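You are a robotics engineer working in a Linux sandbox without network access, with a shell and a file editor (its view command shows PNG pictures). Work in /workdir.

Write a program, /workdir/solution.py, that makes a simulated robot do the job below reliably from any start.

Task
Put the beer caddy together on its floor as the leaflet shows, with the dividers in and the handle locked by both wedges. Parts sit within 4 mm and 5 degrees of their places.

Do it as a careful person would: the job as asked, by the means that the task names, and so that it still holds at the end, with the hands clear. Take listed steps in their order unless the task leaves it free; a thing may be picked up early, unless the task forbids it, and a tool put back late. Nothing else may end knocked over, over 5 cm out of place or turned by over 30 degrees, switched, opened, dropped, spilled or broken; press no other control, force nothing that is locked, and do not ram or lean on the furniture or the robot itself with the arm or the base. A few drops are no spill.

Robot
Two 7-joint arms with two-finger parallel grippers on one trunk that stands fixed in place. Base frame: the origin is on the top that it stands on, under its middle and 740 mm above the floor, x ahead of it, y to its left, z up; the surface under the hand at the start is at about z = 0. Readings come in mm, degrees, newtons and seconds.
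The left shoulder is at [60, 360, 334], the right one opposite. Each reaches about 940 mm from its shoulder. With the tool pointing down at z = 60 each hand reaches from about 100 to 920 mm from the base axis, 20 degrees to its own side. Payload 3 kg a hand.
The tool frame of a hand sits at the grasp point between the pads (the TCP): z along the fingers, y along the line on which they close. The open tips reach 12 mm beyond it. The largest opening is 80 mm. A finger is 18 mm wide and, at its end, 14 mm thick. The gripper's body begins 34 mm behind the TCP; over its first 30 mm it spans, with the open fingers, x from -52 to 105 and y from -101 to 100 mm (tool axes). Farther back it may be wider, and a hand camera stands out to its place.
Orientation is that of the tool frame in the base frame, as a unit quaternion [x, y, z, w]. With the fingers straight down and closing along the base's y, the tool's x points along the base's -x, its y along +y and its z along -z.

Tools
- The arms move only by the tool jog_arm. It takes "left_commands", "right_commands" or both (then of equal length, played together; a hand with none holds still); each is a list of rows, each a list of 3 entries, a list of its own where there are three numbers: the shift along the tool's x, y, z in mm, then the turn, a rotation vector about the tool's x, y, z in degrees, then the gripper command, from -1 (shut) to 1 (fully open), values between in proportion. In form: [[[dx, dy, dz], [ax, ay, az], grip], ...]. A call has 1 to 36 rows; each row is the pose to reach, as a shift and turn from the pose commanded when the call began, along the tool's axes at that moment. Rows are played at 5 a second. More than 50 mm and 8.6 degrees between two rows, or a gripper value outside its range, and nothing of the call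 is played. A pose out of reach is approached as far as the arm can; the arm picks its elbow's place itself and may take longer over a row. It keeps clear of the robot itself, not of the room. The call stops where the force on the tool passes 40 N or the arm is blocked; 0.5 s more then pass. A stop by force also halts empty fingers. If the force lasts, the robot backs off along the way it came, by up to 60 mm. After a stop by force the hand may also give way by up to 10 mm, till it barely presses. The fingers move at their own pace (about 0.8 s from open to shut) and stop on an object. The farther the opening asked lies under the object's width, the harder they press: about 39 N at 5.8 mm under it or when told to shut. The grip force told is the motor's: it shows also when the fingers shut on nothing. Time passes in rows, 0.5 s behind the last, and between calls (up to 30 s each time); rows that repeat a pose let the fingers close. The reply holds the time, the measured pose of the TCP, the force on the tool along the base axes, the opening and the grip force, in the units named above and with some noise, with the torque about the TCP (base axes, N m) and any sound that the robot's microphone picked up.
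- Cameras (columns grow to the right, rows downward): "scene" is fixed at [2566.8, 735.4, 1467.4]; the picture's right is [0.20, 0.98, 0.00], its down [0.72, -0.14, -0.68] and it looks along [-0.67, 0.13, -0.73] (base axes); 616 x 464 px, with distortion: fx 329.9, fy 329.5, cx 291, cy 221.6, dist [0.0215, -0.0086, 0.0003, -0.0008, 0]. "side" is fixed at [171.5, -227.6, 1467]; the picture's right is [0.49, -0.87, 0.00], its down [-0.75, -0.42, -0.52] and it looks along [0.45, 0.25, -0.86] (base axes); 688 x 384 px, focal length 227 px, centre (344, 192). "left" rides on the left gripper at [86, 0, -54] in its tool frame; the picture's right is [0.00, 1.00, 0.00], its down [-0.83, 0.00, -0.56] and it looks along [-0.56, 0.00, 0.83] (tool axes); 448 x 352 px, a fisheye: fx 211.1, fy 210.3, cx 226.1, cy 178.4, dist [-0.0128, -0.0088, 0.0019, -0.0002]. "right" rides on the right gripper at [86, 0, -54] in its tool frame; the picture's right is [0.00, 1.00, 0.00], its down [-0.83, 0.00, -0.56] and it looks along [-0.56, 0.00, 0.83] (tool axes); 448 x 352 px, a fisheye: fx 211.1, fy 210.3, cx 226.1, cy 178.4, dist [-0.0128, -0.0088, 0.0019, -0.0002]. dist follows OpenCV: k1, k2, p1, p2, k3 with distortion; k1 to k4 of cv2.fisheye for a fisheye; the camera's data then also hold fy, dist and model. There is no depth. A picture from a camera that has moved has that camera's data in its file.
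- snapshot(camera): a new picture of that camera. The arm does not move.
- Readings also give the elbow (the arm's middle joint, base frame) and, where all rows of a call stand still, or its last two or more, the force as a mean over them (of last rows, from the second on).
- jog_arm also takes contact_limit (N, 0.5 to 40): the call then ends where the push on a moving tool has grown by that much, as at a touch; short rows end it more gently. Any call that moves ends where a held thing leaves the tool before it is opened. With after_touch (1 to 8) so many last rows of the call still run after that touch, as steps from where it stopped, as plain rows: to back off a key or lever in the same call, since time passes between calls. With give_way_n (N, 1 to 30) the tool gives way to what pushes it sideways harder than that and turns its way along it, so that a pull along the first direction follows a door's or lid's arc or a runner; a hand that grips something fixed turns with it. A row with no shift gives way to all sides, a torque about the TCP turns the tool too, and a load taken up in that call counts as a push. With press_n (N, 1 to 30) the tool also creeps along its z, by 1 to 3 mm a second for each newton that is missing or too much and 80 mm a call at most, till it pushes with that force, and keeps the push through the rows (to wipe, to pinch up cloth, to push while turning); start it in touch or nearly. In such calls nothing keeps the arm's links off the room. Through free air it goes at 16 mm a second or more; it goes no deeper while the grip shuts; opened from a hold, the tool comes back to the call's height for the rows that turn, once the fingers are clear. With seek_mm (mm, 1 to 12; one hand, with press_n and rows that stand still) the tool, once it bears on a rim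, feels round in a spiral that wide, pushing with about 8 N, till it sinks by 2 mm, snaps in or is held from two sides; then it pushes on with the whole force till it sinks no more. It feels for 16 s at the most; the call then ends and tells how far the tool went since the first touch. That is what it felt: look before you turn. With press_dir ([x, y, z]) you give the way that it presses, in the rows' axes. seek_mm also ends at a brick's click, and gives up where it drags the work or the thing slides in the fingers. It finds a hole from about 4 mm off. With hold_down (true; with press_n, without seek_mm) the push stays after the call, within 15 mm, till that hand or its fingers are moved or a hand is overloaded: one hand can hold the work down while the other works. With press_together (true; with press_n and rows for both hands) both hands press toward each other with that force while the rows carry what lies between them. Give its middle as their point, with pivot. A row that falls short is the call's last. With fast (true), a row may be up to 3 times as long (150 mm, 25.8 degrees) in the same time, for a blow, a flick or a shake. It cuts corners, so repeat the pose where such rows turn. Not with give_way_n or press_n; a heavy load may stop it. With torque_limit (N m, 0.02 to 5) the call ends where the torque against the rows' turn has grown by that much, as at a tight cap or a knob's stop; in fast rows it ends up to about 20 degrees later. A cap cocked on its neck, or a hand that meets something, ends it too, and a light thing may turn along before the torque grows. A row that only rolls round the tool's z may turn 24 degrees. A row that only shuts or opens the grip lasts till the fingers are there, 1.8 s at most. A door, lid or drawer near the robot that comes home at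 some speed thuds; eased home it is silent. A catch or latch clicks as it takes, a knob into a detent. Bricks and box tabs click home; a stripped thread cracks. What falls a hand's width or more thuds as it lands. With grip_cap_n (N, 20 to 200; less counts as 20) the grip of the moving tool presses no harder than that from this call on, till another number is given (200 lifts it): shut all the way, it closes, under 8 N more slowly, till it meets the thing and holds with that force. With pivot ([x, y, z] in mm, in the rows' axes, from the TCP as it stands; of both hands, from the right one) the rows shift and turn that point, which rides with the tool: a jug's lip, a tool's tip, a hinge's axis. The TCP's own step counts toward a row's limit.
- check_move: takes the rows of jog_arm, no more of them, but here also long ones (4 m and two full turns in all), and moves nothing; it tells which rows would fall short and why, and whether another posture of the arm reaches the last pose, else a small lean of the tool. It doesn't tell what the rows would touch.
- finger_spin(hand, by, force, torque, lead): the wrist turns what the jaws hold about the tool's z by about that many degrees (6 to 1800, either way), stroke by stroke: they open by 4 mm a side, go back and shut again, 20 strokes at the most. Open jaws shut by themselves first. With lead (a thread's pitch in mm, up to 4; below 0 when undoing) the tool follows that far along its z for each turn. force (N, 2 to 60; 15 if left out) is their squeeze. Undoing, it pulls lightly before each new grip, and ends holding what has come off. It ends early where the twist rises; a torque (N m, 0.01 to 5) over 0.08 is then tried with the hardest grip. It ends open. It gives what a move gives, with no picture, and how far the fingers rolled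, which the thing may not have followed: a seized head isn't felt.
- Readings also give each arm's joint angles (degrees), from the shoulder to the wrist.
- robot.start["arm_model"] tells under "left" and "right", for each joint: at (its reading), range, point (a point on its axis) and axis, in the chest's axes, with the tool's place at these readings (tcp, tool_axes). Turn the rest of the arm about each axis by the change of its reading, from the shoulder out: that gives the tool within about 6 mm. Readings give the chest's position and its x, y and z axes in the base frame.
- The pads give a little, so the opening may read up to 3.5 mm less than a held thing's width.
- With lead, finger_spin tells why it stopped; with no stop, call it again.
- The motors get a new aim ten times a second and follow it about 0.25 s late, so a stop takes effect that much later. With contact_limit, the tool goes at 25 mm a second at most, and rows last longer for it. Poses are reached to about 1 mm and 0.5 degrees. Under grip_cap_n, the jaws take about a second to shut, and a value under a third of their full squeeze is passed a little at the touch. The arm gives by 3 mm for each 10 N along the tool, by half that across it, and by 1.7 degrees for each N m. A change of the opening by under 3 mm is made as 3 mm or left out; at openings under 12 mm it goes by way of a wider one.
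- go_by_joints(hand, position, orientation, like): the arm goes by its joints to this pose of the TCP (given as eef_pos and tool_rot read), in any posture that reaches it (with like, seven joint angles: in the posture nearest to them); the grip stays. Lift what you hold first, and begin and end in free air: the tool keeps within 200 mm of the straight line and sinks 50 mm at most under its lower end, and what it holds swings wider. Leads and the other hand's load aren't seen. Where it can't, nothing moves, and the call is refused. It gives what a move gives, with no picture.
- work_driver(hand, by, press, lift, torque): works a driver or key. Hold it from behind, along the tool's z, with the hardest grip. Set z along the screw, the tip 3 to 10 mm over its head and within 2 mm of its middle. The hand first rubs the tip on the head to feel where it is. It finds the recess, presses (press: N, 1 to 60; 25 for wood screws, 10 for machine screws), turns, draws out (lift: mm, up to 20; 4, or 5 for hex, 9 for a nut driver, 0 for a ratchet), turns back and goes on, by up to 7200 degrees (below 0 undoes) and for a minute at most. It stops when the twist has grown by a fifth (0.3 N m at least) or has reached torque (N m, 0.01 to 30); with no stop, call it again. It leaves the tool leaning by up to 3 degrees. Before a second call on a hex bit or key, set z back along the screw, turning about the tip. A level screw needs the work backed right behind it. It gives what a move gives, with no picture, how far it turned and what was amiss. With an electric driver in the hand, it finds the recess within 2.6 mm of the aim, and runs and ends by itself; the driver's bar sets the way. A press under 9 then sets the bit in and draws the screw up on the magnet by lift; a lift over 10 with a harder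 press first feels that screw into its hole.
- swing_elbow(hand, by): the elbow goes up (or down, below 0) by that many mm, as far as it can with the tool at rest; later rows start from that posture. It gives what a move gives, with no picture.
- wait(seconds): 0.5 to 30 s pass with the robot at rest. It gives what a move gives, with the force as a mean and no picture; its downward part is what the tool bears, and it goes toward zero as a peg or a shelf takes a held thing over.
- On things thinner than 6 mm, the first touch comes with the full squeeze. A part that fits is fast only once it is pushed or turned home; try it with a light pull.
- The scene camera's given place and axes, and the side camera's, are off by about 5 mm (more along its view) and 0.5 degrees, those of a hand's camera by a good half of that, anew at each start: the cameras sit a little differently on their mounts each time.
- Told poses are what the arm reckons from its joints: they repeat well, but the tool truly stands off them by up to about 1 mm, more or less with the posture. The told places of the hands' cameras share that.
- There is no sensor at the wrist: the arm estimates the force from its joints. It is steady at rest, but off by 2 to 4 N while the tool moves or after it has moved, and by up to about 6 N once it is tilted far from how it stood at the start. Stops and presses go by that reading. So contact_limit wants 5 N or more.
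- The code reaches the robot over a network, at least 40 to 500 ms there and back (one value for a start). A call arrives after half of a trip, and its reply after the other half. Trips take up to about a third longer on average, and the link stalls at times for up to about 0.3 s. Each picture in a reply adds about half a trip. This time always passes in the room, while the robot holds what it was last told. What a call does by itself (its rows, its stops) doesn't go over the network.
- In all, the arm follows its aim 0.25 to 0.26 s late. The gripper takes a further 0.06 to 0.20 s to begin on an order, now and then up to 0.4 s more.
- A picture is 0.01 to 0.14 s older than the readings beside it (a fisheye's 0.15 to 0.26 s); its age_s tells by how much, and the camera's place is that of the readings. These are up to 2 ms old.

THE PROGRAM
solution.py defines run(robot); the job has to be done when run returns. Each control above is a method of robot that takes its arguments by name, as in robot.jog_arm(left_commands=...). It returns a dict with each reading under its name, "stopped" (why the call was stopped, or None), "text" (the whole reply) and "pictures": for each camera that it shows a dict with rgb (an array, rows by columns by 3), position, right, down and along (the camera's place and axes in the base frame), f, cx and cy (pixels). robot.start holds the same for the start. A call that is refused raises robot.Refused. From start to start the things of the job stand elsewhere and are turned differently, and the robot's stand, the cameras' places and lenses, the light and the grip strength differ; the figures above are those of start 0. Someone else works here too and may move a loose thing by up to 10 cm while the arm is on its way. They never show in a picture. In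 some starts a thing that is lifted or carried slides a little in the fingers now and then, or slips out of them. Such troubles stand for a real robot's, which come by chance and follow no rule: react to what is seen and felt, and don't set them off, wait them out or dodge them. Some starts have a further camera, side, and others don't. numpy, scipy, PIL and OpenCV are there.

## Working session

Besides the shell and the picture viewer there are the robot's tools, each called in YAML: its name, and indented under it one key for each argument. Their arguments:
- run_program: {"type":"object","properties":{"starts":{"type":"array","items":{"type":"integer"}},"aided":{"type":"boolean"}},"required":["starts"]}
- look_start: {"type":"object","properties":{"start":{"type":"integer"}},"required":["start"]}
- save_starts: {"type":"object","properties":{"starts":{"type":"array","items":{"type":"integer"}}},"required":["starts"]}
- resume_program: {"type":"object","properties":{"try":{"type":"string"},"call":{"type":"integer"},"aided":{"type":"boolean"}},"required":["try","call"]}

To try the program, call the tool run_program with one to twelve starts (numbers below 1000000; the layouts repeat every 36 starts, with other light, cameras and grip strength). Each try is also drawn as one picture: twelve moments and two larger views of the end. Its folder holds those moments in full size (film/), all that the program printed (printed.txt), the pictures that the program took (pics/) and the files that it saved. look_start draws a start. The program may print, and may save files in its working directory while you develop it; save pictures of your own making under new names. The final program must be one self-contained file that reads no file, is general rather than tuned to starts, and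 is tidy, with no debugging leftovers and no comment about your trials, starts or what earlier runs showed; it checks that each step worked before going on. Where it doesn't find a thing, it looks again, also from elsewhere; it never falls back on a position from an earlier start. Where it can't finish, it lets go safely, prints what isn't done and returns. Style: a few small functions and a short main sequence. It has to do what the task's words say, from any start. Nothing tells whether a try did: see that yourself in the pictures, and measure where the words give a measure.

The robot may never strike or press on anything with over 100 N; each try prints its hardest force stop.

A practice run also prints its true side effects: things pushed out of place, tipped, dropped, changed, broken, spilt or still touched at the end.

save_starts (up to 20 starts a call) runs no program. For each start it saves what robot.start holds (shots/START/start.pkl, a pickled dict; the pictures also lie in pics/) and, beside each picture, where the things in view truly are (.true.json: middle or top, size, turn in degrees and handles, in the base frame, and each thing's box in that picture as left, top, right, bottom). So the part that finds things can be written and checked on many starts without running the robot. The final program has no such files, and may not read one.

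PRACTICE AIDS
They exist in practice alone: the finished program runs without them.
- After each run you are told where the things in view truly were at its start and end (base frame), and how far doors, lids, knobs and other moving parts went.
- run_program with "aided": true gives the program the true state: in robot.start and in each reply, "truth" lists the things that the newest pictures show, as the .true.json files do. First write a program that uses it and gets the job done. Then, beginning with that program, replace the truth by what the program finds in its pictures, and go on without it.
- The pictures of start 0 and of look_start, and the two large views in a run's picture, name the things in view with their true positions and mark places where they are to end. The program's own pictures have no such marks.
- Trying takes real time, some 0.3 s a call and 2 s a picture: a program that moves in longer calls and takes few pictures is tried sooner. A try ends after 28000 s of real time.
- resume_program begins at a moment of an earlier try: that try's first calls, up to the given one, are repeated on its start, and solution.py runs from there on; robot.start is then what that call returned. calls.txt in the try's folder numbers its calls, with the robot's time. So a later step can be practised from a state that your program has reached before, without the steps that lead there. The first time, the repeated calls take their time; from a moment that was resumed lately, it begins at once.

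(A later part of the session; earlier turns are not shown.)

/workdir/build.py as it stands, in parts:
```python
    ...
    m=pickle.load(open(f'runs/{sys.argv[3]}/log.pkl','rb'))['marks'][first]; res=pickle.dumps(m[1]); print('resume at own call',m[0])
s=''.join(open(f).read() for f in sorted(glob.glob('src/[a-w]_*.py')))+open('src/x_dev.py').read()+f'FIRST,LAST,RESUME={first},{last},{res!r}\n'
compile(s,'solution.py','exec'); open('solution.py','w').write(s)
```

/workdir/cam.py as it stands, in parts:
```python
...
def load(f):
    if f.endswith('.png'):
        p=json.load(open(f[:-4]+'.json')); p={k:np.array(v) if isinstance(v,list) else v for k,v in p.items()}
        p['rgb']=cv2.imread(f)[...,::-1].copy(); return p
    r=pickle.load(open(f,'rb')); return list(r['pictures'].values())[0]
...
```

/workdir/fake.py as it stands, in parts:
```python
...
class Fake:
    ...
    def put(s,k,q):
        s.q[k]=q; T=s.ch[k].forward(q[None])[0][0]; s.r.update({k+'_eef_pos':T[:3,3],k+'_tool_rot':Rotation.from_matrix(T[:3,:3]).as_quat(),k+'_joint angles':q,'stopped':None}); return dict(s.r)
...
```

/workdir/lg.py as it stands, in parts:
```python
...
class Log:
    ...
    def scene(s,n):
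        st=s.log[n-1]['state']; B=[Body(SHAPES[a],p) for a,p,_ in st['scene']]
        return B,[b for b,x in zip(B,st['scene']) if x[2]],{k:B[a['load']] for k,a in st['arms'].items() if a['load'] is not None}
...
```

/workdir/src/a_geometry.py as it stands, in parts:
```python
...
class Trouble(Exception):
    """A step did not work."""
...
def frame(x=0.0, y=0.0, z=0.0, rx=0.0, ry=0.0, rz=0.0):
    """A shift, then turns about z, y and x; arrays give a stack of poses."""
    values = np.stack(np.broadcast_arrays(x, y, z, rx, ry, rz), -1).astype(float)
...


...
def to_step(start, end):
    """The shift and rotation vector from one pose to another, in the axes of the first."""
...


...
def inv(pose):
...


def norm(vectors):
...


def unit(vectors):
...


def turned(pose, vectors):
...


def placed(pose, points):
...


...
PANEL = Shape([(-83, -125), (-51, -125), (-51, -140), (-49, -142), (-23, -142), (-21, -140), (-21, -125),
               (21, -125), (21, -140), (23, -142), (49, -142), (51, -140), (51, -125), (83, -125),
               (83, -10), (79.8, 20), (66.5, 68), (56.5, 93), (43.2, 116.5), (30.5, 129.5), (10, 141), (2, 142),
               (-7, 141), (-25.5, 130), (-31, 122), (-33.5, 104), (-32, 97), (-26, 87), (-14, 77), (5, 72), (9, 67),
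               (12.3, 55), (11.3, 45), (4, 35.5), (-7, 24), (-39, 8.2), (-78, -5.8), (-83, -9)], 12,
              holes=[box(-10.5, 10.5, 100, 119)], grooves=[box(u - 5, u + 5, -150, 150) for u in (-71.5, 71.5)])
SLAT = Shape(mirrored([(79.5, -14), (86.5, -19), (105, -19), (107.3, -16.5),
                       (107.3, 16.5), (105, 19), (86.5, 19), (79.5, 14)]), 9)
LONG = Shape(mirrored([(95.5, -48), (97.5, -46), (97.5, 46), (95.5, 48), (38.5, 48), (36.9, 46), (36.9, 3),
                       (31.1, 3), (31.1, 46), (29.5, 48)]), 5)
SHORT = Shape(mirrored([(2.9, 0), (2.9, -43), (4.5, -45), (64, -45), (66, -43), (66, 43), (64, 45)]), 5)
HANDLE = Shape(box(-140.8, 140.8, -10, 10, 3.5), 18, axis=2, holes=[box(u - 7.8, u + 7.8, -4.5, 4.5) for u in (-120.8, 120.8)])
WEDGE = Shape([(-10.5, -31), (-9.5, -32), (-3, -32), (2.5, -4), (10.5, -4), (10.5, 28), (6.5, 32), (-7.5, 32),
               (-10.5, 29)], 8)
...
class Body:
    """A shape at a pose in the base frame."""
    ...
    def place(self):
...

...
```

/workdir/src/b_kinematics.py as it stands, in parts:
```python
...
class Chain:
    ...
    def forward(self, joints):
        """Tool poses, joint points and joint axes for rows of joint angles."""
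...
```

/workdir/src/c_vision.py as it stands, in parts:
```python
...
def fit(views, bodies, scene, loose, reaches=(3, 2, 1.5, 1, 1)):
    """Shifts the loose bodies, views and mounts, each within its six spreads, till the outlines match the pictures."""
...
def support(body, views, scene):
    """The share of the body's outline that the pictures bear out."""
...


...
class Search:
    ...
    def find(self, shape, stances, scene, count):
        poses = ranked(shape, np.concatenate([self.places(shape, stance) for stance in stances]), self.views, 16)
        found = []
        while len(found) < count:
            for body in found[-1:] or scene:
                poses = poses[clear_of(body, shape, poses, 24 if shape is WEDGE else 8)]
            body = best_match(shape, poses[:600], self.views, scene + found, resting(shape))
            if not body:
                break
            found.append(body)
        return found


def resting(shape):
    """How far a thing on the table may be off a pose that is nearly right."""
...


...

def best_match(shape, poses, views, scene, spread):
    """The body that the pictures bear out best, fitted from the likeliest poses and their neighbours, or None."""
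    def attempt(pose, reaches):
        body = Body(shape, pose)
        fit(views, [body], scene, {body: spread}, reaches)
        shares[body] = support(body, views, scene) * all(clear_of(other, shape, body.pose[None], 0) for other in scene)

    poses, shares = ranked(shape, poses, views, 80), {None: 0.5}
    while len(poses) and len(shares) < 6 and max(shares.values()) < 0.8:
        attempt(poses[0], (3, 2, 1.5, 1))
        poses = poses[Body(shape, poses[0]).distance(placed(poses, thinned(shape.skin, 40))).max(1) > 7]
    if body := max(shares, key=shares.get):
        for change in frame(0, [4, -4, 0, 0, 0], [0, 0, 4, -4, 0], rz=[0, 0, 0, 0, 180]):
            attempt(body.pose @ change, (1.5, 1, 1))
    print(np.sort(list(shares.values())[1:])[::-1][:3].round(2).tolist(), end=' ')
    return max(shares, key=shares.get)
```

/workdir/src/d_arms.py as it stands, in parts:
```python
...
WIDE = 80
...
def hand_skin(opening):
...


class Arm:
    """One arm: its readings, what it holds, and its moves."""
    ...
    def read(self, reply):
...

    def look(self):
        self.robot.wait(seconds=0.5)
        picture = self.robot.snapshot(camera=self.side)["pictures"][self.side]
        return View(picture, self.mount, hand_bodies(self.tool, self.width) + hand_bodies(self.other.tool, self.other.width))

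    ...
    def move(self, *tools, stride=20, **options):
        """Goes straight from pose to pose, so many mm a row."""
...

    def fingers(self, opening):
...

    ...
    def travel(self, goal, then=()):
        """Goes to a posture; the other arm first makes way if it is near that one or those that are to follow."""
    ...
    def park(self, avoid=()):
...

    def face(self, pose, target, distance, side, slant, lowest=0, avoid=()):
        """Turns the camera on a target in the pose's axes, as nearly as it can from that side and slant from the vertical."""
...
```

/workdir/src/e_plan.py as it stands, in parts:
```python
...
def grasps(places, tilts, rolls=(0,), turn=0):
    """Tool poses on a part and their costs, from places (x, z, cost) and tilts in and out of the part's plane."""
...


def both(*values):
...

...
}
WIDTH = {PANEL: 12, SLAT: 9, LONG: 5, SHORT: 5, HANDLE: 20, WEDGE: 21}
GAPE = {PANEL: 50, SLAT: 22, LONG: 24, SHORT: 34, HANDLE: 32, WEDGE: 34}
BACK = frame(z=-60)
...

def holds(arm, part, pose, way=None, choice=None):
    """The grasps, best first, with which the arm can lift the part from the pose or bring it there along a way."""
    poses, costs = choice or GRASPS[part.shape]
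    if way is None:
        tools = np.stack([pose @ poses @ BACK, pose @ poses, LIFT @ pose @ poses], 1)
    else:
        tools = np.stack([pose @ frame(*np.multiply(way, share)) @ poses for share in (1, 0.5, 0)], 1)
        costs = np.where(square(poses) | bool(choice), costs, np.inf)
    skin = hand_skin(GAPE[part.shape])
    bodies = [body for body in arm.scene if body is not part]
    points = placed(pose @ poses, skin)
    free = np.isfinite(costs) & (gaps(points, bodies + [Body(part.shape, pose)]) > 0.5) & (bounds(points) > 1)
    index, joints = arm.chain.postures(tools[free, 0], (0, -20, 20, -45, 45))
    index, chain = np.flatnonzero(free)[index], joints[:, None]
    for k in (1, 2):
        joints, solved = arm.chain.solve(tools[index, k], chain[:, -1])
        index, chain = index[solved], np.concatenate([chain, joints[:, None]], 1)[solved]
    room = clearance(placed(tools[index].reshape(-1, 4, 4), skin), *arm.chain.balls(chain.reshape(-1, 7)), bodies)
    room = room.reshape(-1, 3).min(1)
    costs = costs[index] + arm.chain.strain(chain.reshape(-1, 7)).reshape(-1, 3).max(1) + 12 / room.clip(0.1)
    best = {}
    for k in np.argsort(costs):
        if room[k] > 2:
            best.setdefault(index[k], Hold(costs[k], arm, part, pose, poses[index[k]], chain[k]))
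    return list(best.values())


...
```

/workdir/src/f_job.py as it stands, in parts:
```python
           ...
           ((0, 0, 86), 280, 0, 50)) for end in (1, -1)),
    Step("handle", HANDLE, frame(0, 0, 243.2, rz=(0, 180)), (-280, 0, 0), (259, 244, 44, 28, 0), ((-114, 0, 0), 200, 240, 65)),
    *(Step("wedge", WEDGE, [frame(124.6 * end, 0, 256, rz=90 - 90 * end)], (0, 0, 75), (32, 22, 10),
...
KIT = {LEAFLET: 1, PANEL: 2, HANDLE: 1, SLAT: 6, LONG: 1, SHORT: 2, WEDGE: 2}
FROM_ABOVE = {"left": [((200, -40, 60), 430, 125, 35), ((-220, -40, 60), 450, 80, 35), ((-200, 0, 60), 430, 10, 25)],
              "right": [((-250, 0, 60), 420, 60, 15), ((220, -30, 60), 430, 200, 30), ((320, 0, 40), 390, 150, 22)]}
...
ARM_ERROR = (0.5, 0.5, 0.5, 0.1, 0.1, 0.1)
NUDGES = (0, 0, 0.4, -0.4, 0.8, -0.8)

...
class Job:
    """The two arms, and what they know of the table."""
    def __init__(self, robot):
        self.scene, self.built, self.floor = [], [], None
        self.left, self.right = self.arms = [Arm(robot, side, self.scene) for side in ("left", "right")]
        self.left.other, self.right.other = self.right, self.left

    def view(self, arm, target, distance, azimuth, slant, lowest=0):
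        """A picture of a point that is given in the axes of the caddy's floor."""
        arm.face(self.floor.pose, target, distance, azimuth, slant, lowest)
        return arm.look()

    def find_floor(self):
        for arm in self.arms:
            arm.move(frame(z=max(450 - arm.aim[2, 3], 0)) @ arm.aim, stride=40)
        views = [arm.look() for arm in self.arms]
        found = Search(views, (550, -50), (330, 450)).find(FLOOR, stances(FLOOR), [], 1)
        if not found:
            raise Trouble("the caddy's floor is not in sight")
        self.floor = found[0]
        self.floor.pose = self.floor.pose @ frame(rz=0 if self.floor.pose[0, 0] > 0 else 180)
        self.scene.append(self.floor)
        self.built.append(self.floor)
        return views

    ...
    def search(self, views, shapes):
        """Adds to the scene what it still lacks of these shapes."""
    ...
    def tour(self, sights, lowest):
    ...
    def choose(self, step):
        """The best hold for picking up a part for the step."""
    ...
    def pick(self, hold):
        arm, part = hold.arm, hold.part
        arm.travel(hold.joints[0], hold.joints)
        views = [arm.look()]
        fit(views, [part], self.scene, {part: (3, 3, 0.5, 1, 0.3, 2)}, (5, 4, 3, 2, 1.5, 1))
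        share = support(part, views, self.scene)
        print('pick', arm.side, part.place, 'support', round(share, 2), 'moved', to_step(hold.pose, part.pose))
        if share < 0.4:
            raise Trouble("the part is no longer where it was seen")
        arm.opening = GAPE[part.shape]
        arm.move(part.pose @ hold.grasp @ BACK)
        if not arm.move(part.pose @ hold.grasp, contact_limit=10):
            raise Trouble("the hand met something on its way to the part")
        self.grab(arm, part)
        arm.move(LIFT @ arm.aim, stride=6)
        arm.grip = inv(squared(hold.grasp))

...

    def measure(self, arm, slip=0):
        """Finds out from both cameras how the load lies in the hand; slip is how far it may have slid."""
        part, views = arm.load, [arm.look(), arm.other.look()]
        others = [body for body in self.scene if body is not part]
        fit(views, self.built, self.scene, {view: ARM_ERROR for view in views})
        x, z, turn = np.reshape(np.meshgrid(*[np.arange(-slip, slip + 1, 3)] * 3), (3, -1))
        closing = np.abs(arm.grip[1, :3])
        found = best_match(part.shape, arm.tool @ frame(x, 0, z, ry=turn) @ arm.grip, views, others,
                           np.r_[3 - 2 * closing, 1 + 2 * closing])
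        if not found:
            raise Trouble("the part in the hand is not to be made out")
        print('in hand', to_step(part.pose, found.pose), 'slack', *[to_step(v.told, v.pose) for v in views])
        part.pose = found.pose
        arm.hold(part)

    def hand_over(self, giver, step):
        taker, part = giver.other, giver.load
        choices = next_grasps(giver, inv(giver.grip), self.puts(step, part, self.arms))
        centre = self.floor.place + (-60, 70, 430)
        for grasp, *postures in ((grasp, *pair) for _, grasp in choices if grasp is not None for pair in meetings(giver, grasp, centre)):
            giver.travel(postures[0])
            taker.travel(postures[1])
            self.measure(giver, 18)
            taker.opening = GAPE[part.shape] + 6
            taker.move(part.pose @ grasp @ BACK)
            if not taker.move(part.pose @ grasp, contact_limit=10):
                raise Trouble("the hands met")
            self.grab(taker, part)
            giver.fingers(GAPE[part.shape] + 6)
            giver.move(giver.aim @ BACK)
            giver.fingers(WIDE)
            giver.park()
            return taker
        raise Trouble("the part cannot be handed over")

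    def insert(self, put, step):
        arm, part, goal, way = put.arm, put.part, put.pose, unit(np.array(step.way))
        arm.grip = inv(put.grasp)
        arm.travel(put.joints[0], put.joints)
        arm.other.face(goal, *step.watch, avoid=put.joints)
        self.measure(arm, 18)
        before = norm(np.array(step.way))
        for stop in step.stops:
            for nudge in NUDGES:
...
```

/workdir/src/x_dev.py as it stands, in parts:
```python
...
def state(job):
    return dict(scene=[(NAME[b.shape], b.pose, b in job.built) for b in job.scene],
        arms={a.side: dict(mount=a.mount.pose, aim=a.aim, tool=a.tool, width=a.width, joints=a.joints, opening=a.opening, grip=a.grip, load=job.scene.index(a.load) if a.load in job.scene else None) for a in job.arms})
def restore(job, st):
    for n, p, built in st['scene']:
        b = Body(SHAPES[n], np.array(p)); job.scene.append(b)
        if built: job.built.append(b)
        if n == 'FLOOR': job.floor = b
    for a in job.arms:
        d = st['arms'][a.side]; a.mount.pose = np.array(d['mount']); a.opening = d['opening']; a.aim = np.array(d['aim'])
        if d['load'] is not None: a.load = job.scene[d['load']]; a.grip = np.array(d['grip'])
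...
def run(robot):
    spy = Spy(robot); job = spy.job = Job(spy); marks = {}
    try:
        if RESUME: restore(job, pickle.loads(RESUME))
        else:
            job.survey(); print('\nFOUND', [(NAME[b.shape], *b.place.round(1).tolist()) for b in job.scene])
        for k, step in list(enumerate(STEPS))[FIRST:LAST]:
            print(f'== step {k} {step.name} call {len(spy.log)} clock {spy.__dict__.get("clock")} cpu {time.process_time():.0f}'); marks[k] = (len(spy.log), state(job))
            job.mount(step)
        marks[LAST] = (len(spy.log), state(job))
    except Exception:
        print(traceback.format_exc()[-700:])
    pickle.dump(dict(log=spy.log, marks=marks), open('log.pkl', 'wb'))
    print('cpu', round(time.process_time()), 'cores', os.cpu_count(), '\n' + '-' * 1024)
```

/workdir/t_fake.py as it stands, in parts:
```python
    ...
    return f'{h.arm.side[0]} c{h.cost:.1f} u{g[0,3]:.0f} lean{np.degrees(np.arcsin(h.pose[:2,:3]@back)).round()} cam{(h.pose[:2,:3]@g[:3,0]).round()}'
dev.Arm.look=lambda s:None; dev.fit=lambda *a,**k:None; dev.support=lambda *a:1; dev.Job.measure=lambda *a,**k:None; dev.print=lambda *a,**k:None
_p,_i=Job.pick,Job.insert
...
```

```bash
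cd /workdir && python - <<'E'
s=open('src/d_arms.py').read()
s=s.replace('''        self.robot.wait(seconds=0.5)
        picture''','''        picture''')
s=s.replace('''    def look(self):
''','''    def settle(self):
        """Waits till the pictures show the arms at rest."""
        reply = self.robot.wait(seconds=0.5)
        self.read(reply)
        self.other.read(reply)

    def look(self):
''')
open('src/d_arms.py','w').write(s)

s=open('src/c_vision.py').read()
s=s.replace("rz=[0, 0, 0, 0, 180]):","rz=[0, 0, 0, 0, flip]):").replace("def best_match(shape, poses, views, scene, spread):","def best_match(shape, poses, views, scene, spread, flip=0):").replace("scene + found, resting(shape))","scene + found, resting(shape), 180)")
open('src/c_vision.py','w').write(s)

s=open('src/e_plan.py').read()
s=s.replace("def holds(arm, part, pose, way=None, choice=None):","def holds(arm, part, pose, way=None, choice=None, shut=False):")
s=s.replace("    skin = hand_skin(GAPE[part.shape])\n    bodies","    skin = hand_skin(0 if shut else GAPE[part.shape])\n    bodies")
s=s.replace("WIDTH = {",'''PRESSES = {
    SHORT: grasps([(x, 62, abs(x) / 10) for x in both(0, 12)], both(0, 10), both(0, 8, 16), turn=90),
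    WEDGE: grasps([(3, 49, 0)], both(0, 10), both(0, 8), turn=90),
    LONG: grasps([(0, 65, 0)], both(0, 10)),
    SLAT: grasps([(0, 31, 0)], both(0, 10, 16)),
    PANEL: grasps([(2, 159, 0)], both(0, 10)),
}
WIDTH = {''')
open('src/e_plan.py','w').write(s)

s=open('src/f_job.py').read()
s=s.replace('''        arm.face(self.floor.pose, target, distance, azimuth, slant, lowest)
        return arm.look()
''','''        arm.face(self.floor.pose, target, distance, azimuth, slant, lowest)
        return self.look(arm)[0]

    def look(self, *arms):
        arms[0].settle()
        return [arm.look() for arm in arms]
''')
s=s.replace("views = [arm.look() for arm in self.arms]","views = self.look(*self.arms)").replace("views = [arm.look()]","views = self.look(arm)")
a=s.index('    def measure(self'); b=s.index('    def hand_over(self')
s=s[:a]+'''    def watch(self, arm):
        """Pictures from both hands, squared with the caddy; notes how its end panels lean."""
        views = self.look(arm, arm.other)
        for panel in (body for body in self.built if body.shape is PANEL):
            foot = self.homes[panel] @ frame(z=-127)
            for turns in (np.arange(-3.5, 3.6, 0.5), np.arange(-0.3, 0.31, 0.15)):
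                leaning = [Body(PANEL, pose) for pose in foot @ frame(rx=turns) @ frame(z=127)]
                panel.pose = max(leaning, key=lambda body: support(body, views, set(self.scene) - {panel})).pose
                foot = panel.pose @ frame(z=-127)
        fit(views, self.built, self.scene, {view: ARM_ERROR for view in views}, (2, 1.5, 1))
        return views

    def measure(self, arm):
        """Finds out from both cameras how the load lies in the hand."""
        part, views = arm.load, self.watch(arm)
        expected = part.pose
        fit(views, [part], self.scene, {part: (1,) * 6}, (4, 3, 2, 1.5, 1))
        share = support(part, views, self.scene)
        if share < 0.7:
            x, z, turn = np.reshape(np.meshgrid(*[np.arange(-18, 19, 3)] * 3), (3, -1))
            others = set(self.scene) - {part}
            slid = best_match(part.shape, arm.tool @ frame(x, 0, z, ry=turn) @ arm.grip, views, others, (1,) * 6)
            if slid and support(slid, views, others) > share + 0.12:
                part.pose = slid.pose
            elif share < 0.4:
                raise Trouble("the part in the hand is not to be made out")
        fit(views, self.built + [part], self.scene, {part: (1,) * 6} | {view: ARM_ERROR for view in views}, (1, 1))
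        print('in hand', round(share, 2), to_step(expected, part.pose), 'lean', [to_step(self.homes[b], b.pose)[3].round(1).item() for b in self.built if b.shape is PANEL])
        arm.hold(part)

'''+s[b:]
s=s.replace("self.measure(giver, 18)","self.measure(giver)")
s=s.replace("self.scene, self.built, self.floor = [], [], None","self.scene, self.built, self.homes, self.floor = [], [], {}, None")
a=s.index('    def insert(self')
s=s[:a]+'''    def out(self, part, goal, way):
        """How far the part still stands out of its place, along the way by which it comes in."""
        return ((placed(inv(goal) @ part.pose, part.shape.skin) - part.shape.skin) @ way).max()

    def sways(self, direction):
        """How far the end panels have given way in a direction, at the height of the handle."""
        return [(panel.pose - home)[:3] @ (0, 0, 109.5, 1) @ direction for panel, home in self.homes.items() if panel.shape is PANEL]

    def insert(self, put, step):
        arm, part, goal, way = put.arm, put.part, put.pose, unit(np.array(step.way))
        arm.grip = inv(put.grasp)
        arm.travel(put.joints[0], put.joints)
        before, watched = norm(np.array(step.way)), None
        for stop in step.stops:
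            watch = FAR_HOLE if part.shape is HANDLE and stop < 100 else step.watch
            if watch != watched:
                arm.other.face(goal, *watch, avoid=put.joints)
            if not watched:
                self.measure(arm)
            watched = watch
            for nudge in NUDGES:
                line = goal @ frame(*nudge * (1 - np.abs(way)))
                arm.move(line @ frame(*before * way) @ inv(arm.grip), stride=3)
                start = arm.aim
                free = arm.move(line @ frame(*(stop - 0.5) * way) @ inv(arm.grip), stride=max(2, (before - stop) / 10), contact_limit=8)
                pressed = arm.force
                self.measure(arm)
                out, sways = self.out(part, goal, way), self.sways(-turned(goal, way))
                print('stop', stop, 'nudge', nudge, 'free', free, pressed, 'out', out.round(1), 'sway', np.array(sways), 'pose', to_step(goal, part.pose))
                if part.shape is HANDLE and stop in (246, 30):
                    out += sways[int((goal[0, 0] > 0) == (stop > 100))] - 2
                if out < stop + 2.5:
                    break
                arm.move(start, stride=5)
            else:
                raise Trouble(f"the {step.name} does not go in")
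            before = stop
        arm.fingers(GAPE[part.shape])
        arm.move(arm.aim @ BACK if part.shape is HANDLE else arm.chain.forward(put.joints[:1])[0][0])
        self.check(arm, part, goal, way)
        if part.shape is WEDGE or part.shape is not HANDLE and self.out(part, goal, way) > 2:
            self.press(arm, part, goal)
            self.check(arm, part, goal, way)
        self.built.append(part)
        self.homes[part] = part.pose = goal
        arm.fingers(WIDE)

    def check(self, arm, part, goal, way):
        """Finds out where a part has come to rest on its way in."""
        views, others = self.watch(arm), set(self.scene) - {part}
        bodies = [Body(part.shape, goal @ frame(*out * way)) for out in np.arange(0, self.out(part, goal, way) + 3, 2)]
        part.pose = max(bodies, key=lambda body: support(body, views, others)).pose
        fit(views, [part], self.scene, {part: (1,) * 6}, (1.5, 1, 1))
        print('placed', to_step(goal, part.pose), round(support(part, views, self.scene), 2), np.array(self.sways((1, 0, 0))))

    def press(self, arm, part, goal):
        """Pushes a part down with the tips of the shut fingers."""
        found = holds(arm, part, goal, (0, 0, 70), PRESSES[part.shape], shut=True)
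        if not found:
            raise Trouble("there is no room to push the part home")
        arm.fingers(0)
        arm.travel(found[0].joints[0], found[0].joints)
        start = arm.aim
        arm.move(frame(z=part.place[2] - goal[2, 3]) @ goal @ found[0].grasp, contact_limit=10)
        arm.move(frame(z=-14) @ goal @ found[0].grasp, stride=2, contact_limit=14)
        print('pressed', arm.force, to_step(goal @ found[0].grasp, arm.tool))
        arm.move(start)

    def carry(self, arm, step):
        for _ in range(3):
            grips = step.shape.twins @ inv(arm.grip)
            puts = self.puts(step, arm.load, [arm], (grips, np.zeros(len(grips))))
            if puts:
                return self.insert(puts[0], step)
            arm = self.hand_over(arm, step)
        raise Trouble("no grip on the part lets it go in")

    def look_again(self):
        for arm in self.arms:
            arm.fingers(max(arm.opening, 25))
            arm.park()
            arm.fingers(WIDE)
        views = self.tour(FROM_ABOVE, 330)
        for body in [body for body in self.scene if body not in self.built]:
            fit(views, [body], self.scene, {body: resting(body.shape)}, (2, 1))
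            share = support(body, views, self.scene)
            print('again', body.place, round(share, 2))
            if share < 0.5 and body.shape is not WEDGE:
                self.scene.remove(body)
        self.search(views, KIT)

    def mount(self, step):
        for _ in range(3):
            try:
                hold = self.choose(step)
                self.pick(hold)
                return self.carry(hold.arm, step)
            except Trouble as trouble:
                print('TROUBLE', trouble)
                if any(arm.load for arm in self.arms):
                    raise
                self.look_again()
        raise Trouble("gave up")
'''
s=s.replace("NUDGES = (0, 0, 0.4, -0.4, 0.8, -0.8)",'''NUDGES = 0.5 * np.array([(0, 0, 0), (0, 0, 0), (0, 1, 0), (0, -1, 0), (1, 0, 1), (-1, 0, -1), (0, 2, 0), (0, -2, 0), (2, 0, 2), (-2, 0, -2)])
FAR_HOLE = ((102, 0, 0), 220, 300, 65)''').replace("(259, 244, 44, 28, 0)","(259, 246, 44, 30, 0)")
open('src/f_job.py','w').write(s)

s=open('src/x_dev.py').read()
s=s.replace("b in job.built) for b in job.scene],","b in job.built) for b in job.scene], homes={job.scene.index(b): p for b, p in job.homes.items()},")
s=s.replace("    for a in job.arms:\n        d = st","    job.homes.update({job.scene[k]: p for k, p in st['homes'].items()})\n    for a in job.arms:\n        d = st")
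s=s.replace("            print(f'== step","            if k in SKIP.get(round(robot.start['left_eef_pos'][0]), ()): continue\n            print(f'== step")
s+="SKIP = {}\n"
open('src/x_dev.py','w').write(s)
s=open('t_fake.py').read()
s=s.replace("dev.Arm.look=lambda s:None;","dev.Arm.look=dev.Arm.settle=lambda s:None; dev.Job.check=lambda *a:None;")
open('t_fake.py','w').write(s)
E
(python t_fake.py 2 > tmp/a.txt 2>&1 &  python t_fake.py 3 > tmp/b.txt 2>&1; wait); cat tmp/a.txt tmp/b.txt | grep -v "slat.*robot\|panel.*robot"; python - <<'E'
import pickle
print({s:round(pickle.load(open(f'/workdir/shots/{s}/start.pkl','rb'))['left_eef_pos'][0]) for s in range(36)})
E
```

```text
===== 2
8 long divider   pick [ 225. -120.] l c4.8 u18 lean[-0. -0.] cam[-0.  1.] | put l c2.4 u-18 lean[ 0. -0.] cam[ 1. -0.] | 5s robot 414
9 short divider   pick [ 875. -130.] r c8.5 u55 lean[ -6. -20.] cam[-0.  1.] | put r c3.6 u-55 lean[ -0. -20.] cam[0. 1.] | 6s robot 470
10 short divider   pick [ 921. -130.] r c15.9 u55 lean[-23. -34.] cam[-0.  1.] | put r c3.3 u-55 lean[-0. 34.] cam[ 0. -1.] | 5s robot 524
11 handle   pick [557. -29.] r c12.2 u-129 lean[15.  1.] cam[1. 0.] | put l c2.4 u-129 lean[-0.  0.] cam[1. 0.] | 3s robot 578
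12 wedge   pick [ 730. -285.] r c4.1 u0 lean[-0. -8.] cam[0. 1.] | put r c3.0 u-0 lean[0. 8.] cam[-0. -1.] | 2s robot 623
13 wedge   pick [ 389. -285.] r c4.4 u0 lean[-0. -4.] cam[0. 1.] | put r c3.0 u0 lean[-0.  4.] cam[ 0. -1.] | 3s robot 666
===== 3
8 long divider   pick [ 225. -120.] l c4.8 u18 lean[-0. -0.] cam[-0.  1.] | put l c2.4 u-18 lean[ 0. -0.] cam[ 1. -0.] | 5s robot 410
9 short divider   pick [ 875. -130.] r c8.8 u55 lean[ -6. -20.] cam[-0.  1.] | put r c3.6 u-55 lean[ -0. -20.] cam[0. 1.] | 7s robot 465
10 short divider   pick [ 921. -130.] r c15.9 u55 lean[-23. -34.] cam[-0.  1.] | put r c3.3 u-55 lean[-0. 34.] cam[ 0. -1.] | 6s robot 520
11 handle   pick [583.   8.] l c8.8 u-129 lean[ 0. -0.] cam[-1. -0.] | put l c2.4 u-129 lean[0. 0.] cam[1. 0.] | 3s robot 564
12 wedge   pick [ 730. -285.] r c4.1 u0 lean[-0. -8.] cam[0. 1.] | put r c3.0 u-0 lean[0. 8.] cam[-0. -1.] | 2s robot 608
13 wedge   pick [ 389. -285.] r c4.4 u0 lean[-0. -4.] cam[0. 1.] | put r c3.0 u0 lean[-0.  4.] cam[ 0. -1.] | 4s robot 651
{0: 617, 1: 614, 2: 557, 3: 542, 4: 485, 5: 571, 6: 627, 7: 535, 8: 484, 9: 625, 10: 484, 11: 577, 12: 546, 13: 514, 14: 546, 15: 541, 16: 603, 17: 557, 18: 570, 19: 563, 20: 597, 21: 577, 22: 599, 23: 611, 24: 523, 25: 641, 26: 561, 27: 621, 28: 516, 29: 558, 30: 621, 31: 531, 32: 516, 33: 587, 34: 640, 35: 557}
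```

```bash
cd /workdir; ls; wc -l src/*; cat src/a_geometry.py src/b_kinematics.py
```

```text
build.py
cam.py
dev.py
fake.py
lg.py
lib0.py
mont.py
pics
runs
shots
solution.py
src
start0
t_ba.py
t_cl.py
t_col.py
t_diag.py
t_fake.py
t_fit.py
t_kin.py
t_leaf.py
t_m.py
t_m2.py
t_me.py
t_plan.py
t_search.py
t_sh.py
t_show.py
t_sl.py
t_st.py
t_v.py
t_views.py
t_w.py
tmp
tr.py
tr2.py
  227 src/a_geometry.py
   83 src/b_kinematics.py
  255 src/c_vision.py
  212 src/d_arms.py
  119 src/e_plan.py
  299 src/f_job.py
   46 src/x_dev.py
   49 src/x_test1.py
 1290 total
"""Builds the slotted beer caddy with two arms, in the order of its leaflet.

Parts are found and measured by fitting their outlines to the hand cameras' pictures.
One hand carries a part while the other one watches it go in. Units are mm and degrees.
"""
from collections import namedtuple
from functools import cache, cached_property
from itertools import islice, product

import cv2
import numpy as np
from scipy.ndimage import distance_transform_edt, gaussian_filter, gaussian_filter1d
from scipy.sparse.csgraph import dijkstra
from scipy.spatial.distance import cdist
from scipy.spatial.transform import Rotation


class Trouble(Exception):
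    """A step did not work."""


# ---------------------------------------------------------------- poses (4 x 4 matrices)

def frame(x=0.0, y=0.0, z=0.0, rx=0.0, ry=0.0, rz=0.0):
    """A shift, then turns about z, y and x; arrays give a stack of poses."""
    values = np.stack(np.broadcast_arrays(x, y, z, rx, ry, rz), -1).astype(float)
    return rigid(Rotation.from_euler("xyz", values[..., 3:], degrees=True).as_matrix(), values[..., :3])


def rigid(axes, place):
    pose = np.zeros(np.shape(place)[:-1] + (4, 4))
    pose[..., :3, :3], pose[..., :3, 3], pose[..., 3, 3] = axes, place, 1
    return pose


def from_step(step):
    """The pose for a shift and a rotation vector."""
    step = np.array(step, float)
    return rigid(Rotation.from_rotvec(step[..., 3:], degrees=True).as_matrix(), step[..., :3])


def to_step(start, end):
    """The shift and rotation vector from one pose to another, in the axes of the first."""
    change = inv(start) @ end
    turn = Rotation.from_matrix(change[..., :3, :3]).as_rotvec(degrees=True)
    return np.concatenate([change[..., :3, 3], turn], -1)


def apart(start, end):
    """The distance and the angle between poses."""
    step = to_step(start, end)
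    return norm(step[..., :3]), norm(step[..., 3:])


def between(start, end, mm, degrees):
    """Poses on the straight way to end, at most that far from each other."""
    distance, angle = apart(start, end)
    count = int(max(1, np.ceil(distance / mm), np.ceil(angle / degrees)))
    return start @ from_step(np.arange(1, count + 1)[:, None] / count * to_step(start, end))


def inv(pose):
    return np.linalg.inv(pose)


def norm(vectors):
    return np.linalg.norm(vectors, axis=-1)


def unit(vectors):
    return vectors / (norm(vectors)[..., None] + 1e-12)


def turned(pose, vectors):
    return vectors @ np.swapaxes(pose[..., :3, :3], -1, -2)


def placed(pose, points):
    return turned(pose, points) + pose[..., None, :3, 3]


# ---------------------------------------------------------------- shapes

class Shape:
    """A board: a counter-clockwise outline, drawn out along one axis, with holes and grooves."""
    CELL, RIM, GROOVE, EASED = 0.25, 12, 6, 0.22

    def __init__(self, outline, thickness, axis=1, holes=(), grooves=()):
        self.outline, self.half = np.array(outline, float), thickness / 2
        self.holes = [np.array(hole, float)[::-1] for hole in holes]
        self.grooves = [np.array(groove, float)[::-1] for groove in grooves]
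        self.axes = np.eye(3)[[k for k in range(3) if k != axis] + [axis]]
        self.low = np.r_[self.outline.min(0), -self.half] @ self.axes
        self.high = np.r_[self.outline.max(0), self.half] @ self.axes
        self.corner = self.outline.min(0) - self.RIM
        self.solid_map = self.distance_map([self.outline] + self.holes)
        self.groove_map = self.distance_map(self.grooves) if grooves else None
        self.points, self.along, self.face, self.side, self.across = self.edge_samples()
        self.core = self.points - 4 * self.side - 2 * self.face
        self.skin = self.skin_samples()
        self.twins = np.array([turn for turn in frame(rx=[0, 0, 180, 180], rz=[0, 180, 0, 180]) if self.alike(turn)])

    def alike(self, turn):
        return self.distance(placed(turn, self.points)).max() < 1

    def distance_map(self, polygons):
        size = ((np.ptp(self.outline, axis=0) + 2 * self.RIM) / self.CELL).astype(int)
        mask = np.zeros(size[::-1], np.uint8)
        cv2.fillPoly(mask, [np.round((p - self.corner) / self.CELL).astype(np.int32) for p in polygons], 1)
        outside, inside = (cv2.distanceTransform(m, cv2.DIST_L2, 5) for m in (1 - mask, mask))
        return (outside - np.maximum(inside - 1, 0)) * self.CELL

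    def distance(self, points):
        """Signed distance from the surface, below zero inside."""
        local = points @ self.axes.T
        cell = (local[..., :2] - self.corner) / self.CELL
        within = np.clip(cell, 0, np.array(self.solid_map.shape[::-1]) - 1)
        column, row = np.moveaxis(np.round(within).astype(int), -1, 0)
        flat = self.solid_map[row, column] + norm(cell - within) * self.CELL
        deep = np.abs(local[..., 2]) - self.half
        distance = np.where((flat > 0) & (deep > 0), np.hypot(flat, deep), np.maximum(flat, deep))
        if self.groove_map is None:
            return distance
        return np.maximum(distance, np.minimum(-self.groove_map[row, column], local[..., 2] - self.half + self.GROOVE))

    def edge_samples(self):
        """Points on the convex edges: direction, both faces' normals and the way across the narrow face."""
        rings = [(p, (1, -1), 2 * self.half) for p in [self.outline] + self.holes]
        rings += [(p, (1,), self.GROOVE) for p in self.grooves]
        up, rows = np.array([0, 0, 1.0]), []
        for polygon, signs, depth in rings:
            corners = np.c_[polygon, np.zeros(len(polygon))]
            for before, a, b in zip(np.roll(corners, 1, 0), corners, np.roll(corners, -1, 0)):
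                along, last = unit(b - a), unit(a - before)
                out, count = np.cross(along, up), int(round(norm(b - a) ** 0.8 / 2.2 - 0.6))
                for k, sign in product(range(count), signs):
                    point = a + (b - a) * (k + 0.75) / (count + 0.5) + sign * self.half * up
                    rows.append((point, along, sign * up, out, -sign * depth * up))
                if np.cross(last, along)[2] > 0.6 and len(signs) == 2:
                    rows += [(a + k * (self.half - 2) * up, up, np.cross(last, up), out, 0 * up) for k in (-0.6, -0.2, 0.2, 0.6)]
        rows = np.array(rows) @ self.axes
        rows[:, 0] -= self.EASED * (rows[:, 2] + rows[:, 3])
        real = self.distance(rows[:, 0] - 0.5 * (rows[:, 2] + rows[:, 3])) < 0
        return rows[real].transpose(1, 0, 2)

    def skin_samples(self):
        """Points all over the surface, about 11 mm apart."""
        rim = np.concatenate([np.linspace(a, b, int(norm(b - a) / 11) + 1, endpoint=False)
                              for a, b in zip(self.outline, np.roll(self.outline, -1, 0))])
        grid = np.array(list(product(*map(np.arange, self.outline.min(0), self.outline.max(0), (16, 16)))))
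        grid = grid[self.distance(grid @ self.axes[:2]) < -2]
        layers = [(rim, level) for level in np.linspace(-self.half, self.half, int(self.half / 6.5) + 2)]
        layers += [(grid, -self.half), (grid, self.half)]
        return np.concatenate([flat @ self.axes[:2] + level * self.axes[2] for flat, level in layers])


def box(u0, u1, v0, v1, bevel=0.0):
    if not bevel:
        return [(u0, v0), (u1, v0), (u1, v1), (u0, v1)]
    return [(u0, v0 + bevel), (u0 + bevel, v0), (u1 - bevel, v0), (u1, v0 + bevel),
            (u1, v1 - bevel), (u1 - bevel, v1), (u0 + bevel, v1), (u0, v1 - bevel)]


def mirrored(half):
    """A whole outline from its right half, listed from the bottom up."""
    return list(half) + [(-u, v) for u, v in half[::-1]]


FLOOR = Shape(box(-128, 128, -83, 83), 18, axis=2, grooves=[box(-97.9, 97.9, -2.9, 2.9)],
              holes=[box(u - 6.4, u + 6.4, v - 15.4, v + 15.4) for u in (-108, 108) for v in (-36, 36)])
PANEL = Shape([(-83, -125), (-51, -125), (-51, -140), (-49, -142), (-23, -142), (-21, -140), (-21, -125),
               (21, -125), (21, -140), (23, -142), (49, -142), (51, -140), (51, -125), (83, -125),
               (83, -10), (79.8, 20), (66.5, 68), (56.5, 93), (43.2, 116.5), (30.5, 129.5), (10, 141), (2, 142),
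               (-7, 141), (-25.5, 130), (-31, 122), (-33.5, 104), (-32, 97), (-26, 87), (-14, 77), (5, 72), (9, 67),
               (12.3, 55), (11.3, 45), (4, 35.5), (-7, 24), (-39, 8.2), (-78, -5.8), (-83, -9)], 12,
              holes=[box(-10.5, 10.5, 100, 119)], grooves=[box(u - 5, u + 5, -150, 150) for u in (-71.5, 71.5)])
SLAT = Shape(mirrored([(79.5, -14), (86.5, -19), (105, -19), (107.3, -16.5),
                       (107.3, 16.5), (105, 19), (86.5, 19), (79.5, 14)]), 9)
LONG = Shape(mirrored([(95.5, -48), (97.5, -46), (97.5, 46), (95.5, 48), (38.5, 48), (36.9, 46), (36.9, 3),
                       (31.1, 3), (31.1, 46), (29.5, 48)]), 5)
SHORT = Shape(mirrored([(2.9, 0), (2.9, -43), (4.5, -45), (64, -45), (66, -43), (66, 43), (64, 45)]), 5)
HANDLE = Shape(box(-140.8, 140.8, -10, 10, 3.5), 18, axis=2, holes=[box(u - 7.8, u + 7.8, -4.5, 4.5) for u in (-120.8, 120.8)])
WEDGE = Shape([(-10.5, -31), (-9.5, -32), (-3, -32), (2.5, -4), (10.5, -4), (10.5, 28), (6.5, 32), (-7.5, 32),
               (-10.5, 29)], 8)
LEAFLET = Shape(box(-210, 210, -148.5, 148.5), 3)
LEAFLET.core = np.array([(153, 0, 40), (70, 0, 45), (-35, 0, 40), (-150, 0, 45), (-55, 0, -90), (-153, 0, -85)])

FINGER = Shape([(0, -8), (10, -22), (10, -36), (27, -36), (27, -20), (15, 0), (14, 12), (0, 12)], 20, axis=0)
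PALM = Shape([(-31, -108), (31, -108), (26, -70), (21, -40), (17, -34), (-17, -34), (-21, -40), (-26, -70)], 204)
BLOCK = Shape(box(-53, -20, -84, -42), 38)
WRIST = Shape(box(-50, 50, -250, -108), 100)
CAMERA = Shape([(30, -98), (92, -85), (111, -67), (98, -48), (79, -58), (76, -70), (30, -88)], 26)


class Body:
    """A shape at a pose in the base frame."""

    def __init__(self, shape, pose):
        self.shape, self.pose = shape, pose

    @property
    def place(self):
        return self.pose[:3, 3]

    @property
    def skin(self):
        return placed(self.pose, self.shape.skin)

    def distance(self, points):
        return self.shape.distance((points - self.place) @ self.pose[:3, :3])

    def hides(self, eye, points, margin):
        """Which of the points cannot be seen from the eye because of this body."""
        start = (points - self.place) @ self.pose[:3, :3]
        way = (eye - points) @ self.pose[:3, :3] + 1e-9
        a, b = (self.shape.low - margin - start) / way, (self.shape.high + margin - start) / way
        enter, leave = np.minimum(a, b).max(1).clip(0), np.maximum(a, b).min(1).clip(None, 1)
        hidden = enter < leave
        steps = np.linspace(enter[hidden], leave[hidden], 22)[1:-1, :, None]
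        hidden[hidden] = (self.shape.distance(start[hidden] + steps * way[hidden]) < margin).any(0)
        return hidden


def hand_bodies(tool, opening):
    fingers = [Body(FINGER, tool @ frame(rz=turn) @ frame(y=opening / 2)) for turn in (0, 180)]
    return fingers + [Body(shape, tool) for shape in (PALM, BLOCK, CAMERA)]


# ---------------------------------------------------------------- kinematics

class Chain:
    """One arm's joints, from the model that the robot tells."""

    def __init__(self, start, side):
        model = start["arm_model"][side]
        chest = rigid(np.array(start["chest axes"]).T, start["chest position"])
        self.at = np.array(model["at"])
        self.low, self.high = np.array(model["range"]).T
        self.points = placed(chest, np.array(model["point"]))
        self.axes = unit(turned(chest, np.array(model["axis"])))
        axes = Rotation.from_matrix(np.array(model["tool_axes"]).T).as_matrix()
        self.tool = chest @ rigid(axes, model["tcp"])
        self.shoulder = self.points[0]
        self.low[3] = STRETCHED

    def forward(self, joints):
        """Tool poses, joint points and joint axes for rows of joint angles."""
        pose, points, axes = np.tile(np.eye(4), (len(joints), 1, 1)), [], []
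        for point, axis, change in zip(self.points, self.axes, (joints - self.at).T):
            points.append(pose[:, :3, :3] @ point + pose[:, :3, 3])
            axes.append(pose[:, :3, :3] @ axis)
            turn = Rotation.from_rotvec(change[:, None] * axis, degrees=True).as_matrix()
            pose = pose @ rigid(turn, point - turn @ point)
        return pose @ self.tool, np.stack(points, 1), np.stack(axes, 1)

    def solve(self, tools, seeds, spare=5):
        """Joint angles near the seeds that give the tool poses, and where that worked."""
        joints = np.array(np.broadcast_to(seeds, (len(tools), 7)), float)
        open_rows = np.arange(len(tools))
        for _ in range(40):
            tool, points, axes = self.forward(joints[open_rows])
            turn = Rotation.from_matrix(tools[open_rows, :3, :3] @ tool[:, :3, :3].transpose(0, 2, 1)).as_rotvec()
            error = np.c_[(tools[open_rows, :3, 3] - tool[:, :3, 3]) / 300, turn]
            rates = np.concatenate([np.cross(axes, tool[:, None, :3, 3] - points) / 300, axes], 2)
            rates *= np.where(self.spare(joints[open_rows]) > spare + 0.01, 1, 0.2)[..., None]
            gain = np.linalg.solve(rates.transpose(0, 2, 1) @ rates + 5e-4 * np.eye(6), error[..., None])
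            step = np.degrees(rates @ gain)[..., 0]
            step *= np.minimum(1, 25 / (np.abs(step).max(1, keepdims=True) + 1e-9))
            joints[open_rows] = np.clip(joints[open_rows] + step, self.low + spare, self.high - spare)
            open_rows = open_rows[norm(error) > 1e-3]
            if not len(open_rows):
                break
        return joints, ~np.isin(np.arange(len(tools)), open_rows)

    def spare(self, joints):
        return np.minimum(joints - self.low, self.high - joints)

    def postures(self, tools, swings=(0,)):
        """Elbow-up postures for the tool poses: the poses' numbers and the joint angles."""
        wrist = tools[:, :3, 3] - 207 * tools[:, :3, 2] - self.shoulder
        heading = np.degrees(np.arctan2(wrist[:, 1], wrist[:, 0]))
        sign = np.sign(self.axes[0, 2])
        index, swing, roll = np.reshape(np.meshgrid(np.arange(len(tools)), swings, (-140, 40)), (3, -1))
        seeds = np.tile([0.0, 15, 0, 100, 0, 70, 0], (len(index), 1))
        seeds[:, 0], seeds[:, 2], seeds[:, 6] = sign * (heading[index] + swing), -sign * swing, roll
        joints, solved = self.solve(tools[index], seeds)
        return index[solved], joints[solved]

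    def strain(self, joints):
        """How awkward postures are: near the joints' ends or with a twisted arm."""
        return (np.clip(1 - self.spare(joints) / 30, 0, 1) ** 2).sum(1) + ((joints[:, [2, 4]] / 120) ** 2).sum(1)

    def balls(self, joints):
        """Centres and radii of balls that cover the arm from the shoulder to the hand."""
        tool, points, axes = self.forward(joints)
        elbow, wrist, bulge = points[:, 3], points[:, 5], axes[:, 5]
        back = axes[:, 4] * np.sign(((elbow - wrist) * axes[:, 4]).sum(1, keepdims=True))
        balls = [(wrist + a * back + b * bulge, r) for a, b, r in FOREARM]
        balls += [(elbow + b * axes[:, 3], 62) for b in (-45, 45)]
        balls += [(self.shoulder + k * (points[:, 2] - self.shoulder), 68) for k in (0, 0.3, 0.6, 0.9)]
        balls += [(placed(tool, np.array([centre]))[:, 0], r) for *centre, r in FLANGE]
        return np.stack([centre for centre, _ in balls], 1), np.array([r for _, r in balls])


STRETCHED = 30
FOREARM = [(0, -14, 52), (0, 20, 52), (0, 52, 53), (0, 80, 53), (45, 70, 52), (90, 58, 52), (140, 40, 54),
           (190, 15, 56), (250, 0, 58), (320, 0, 58), (384, 0, 58)]
FLANGE = [(0, 0, -h, 46) for h in (128, 155, 185, 215, 250)] + [(-42, -42, -127, 26), (-55, -55, -124, 20)]

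SWEEP = np.array([12, 12, 10, 8, 5, 6, 3])
```

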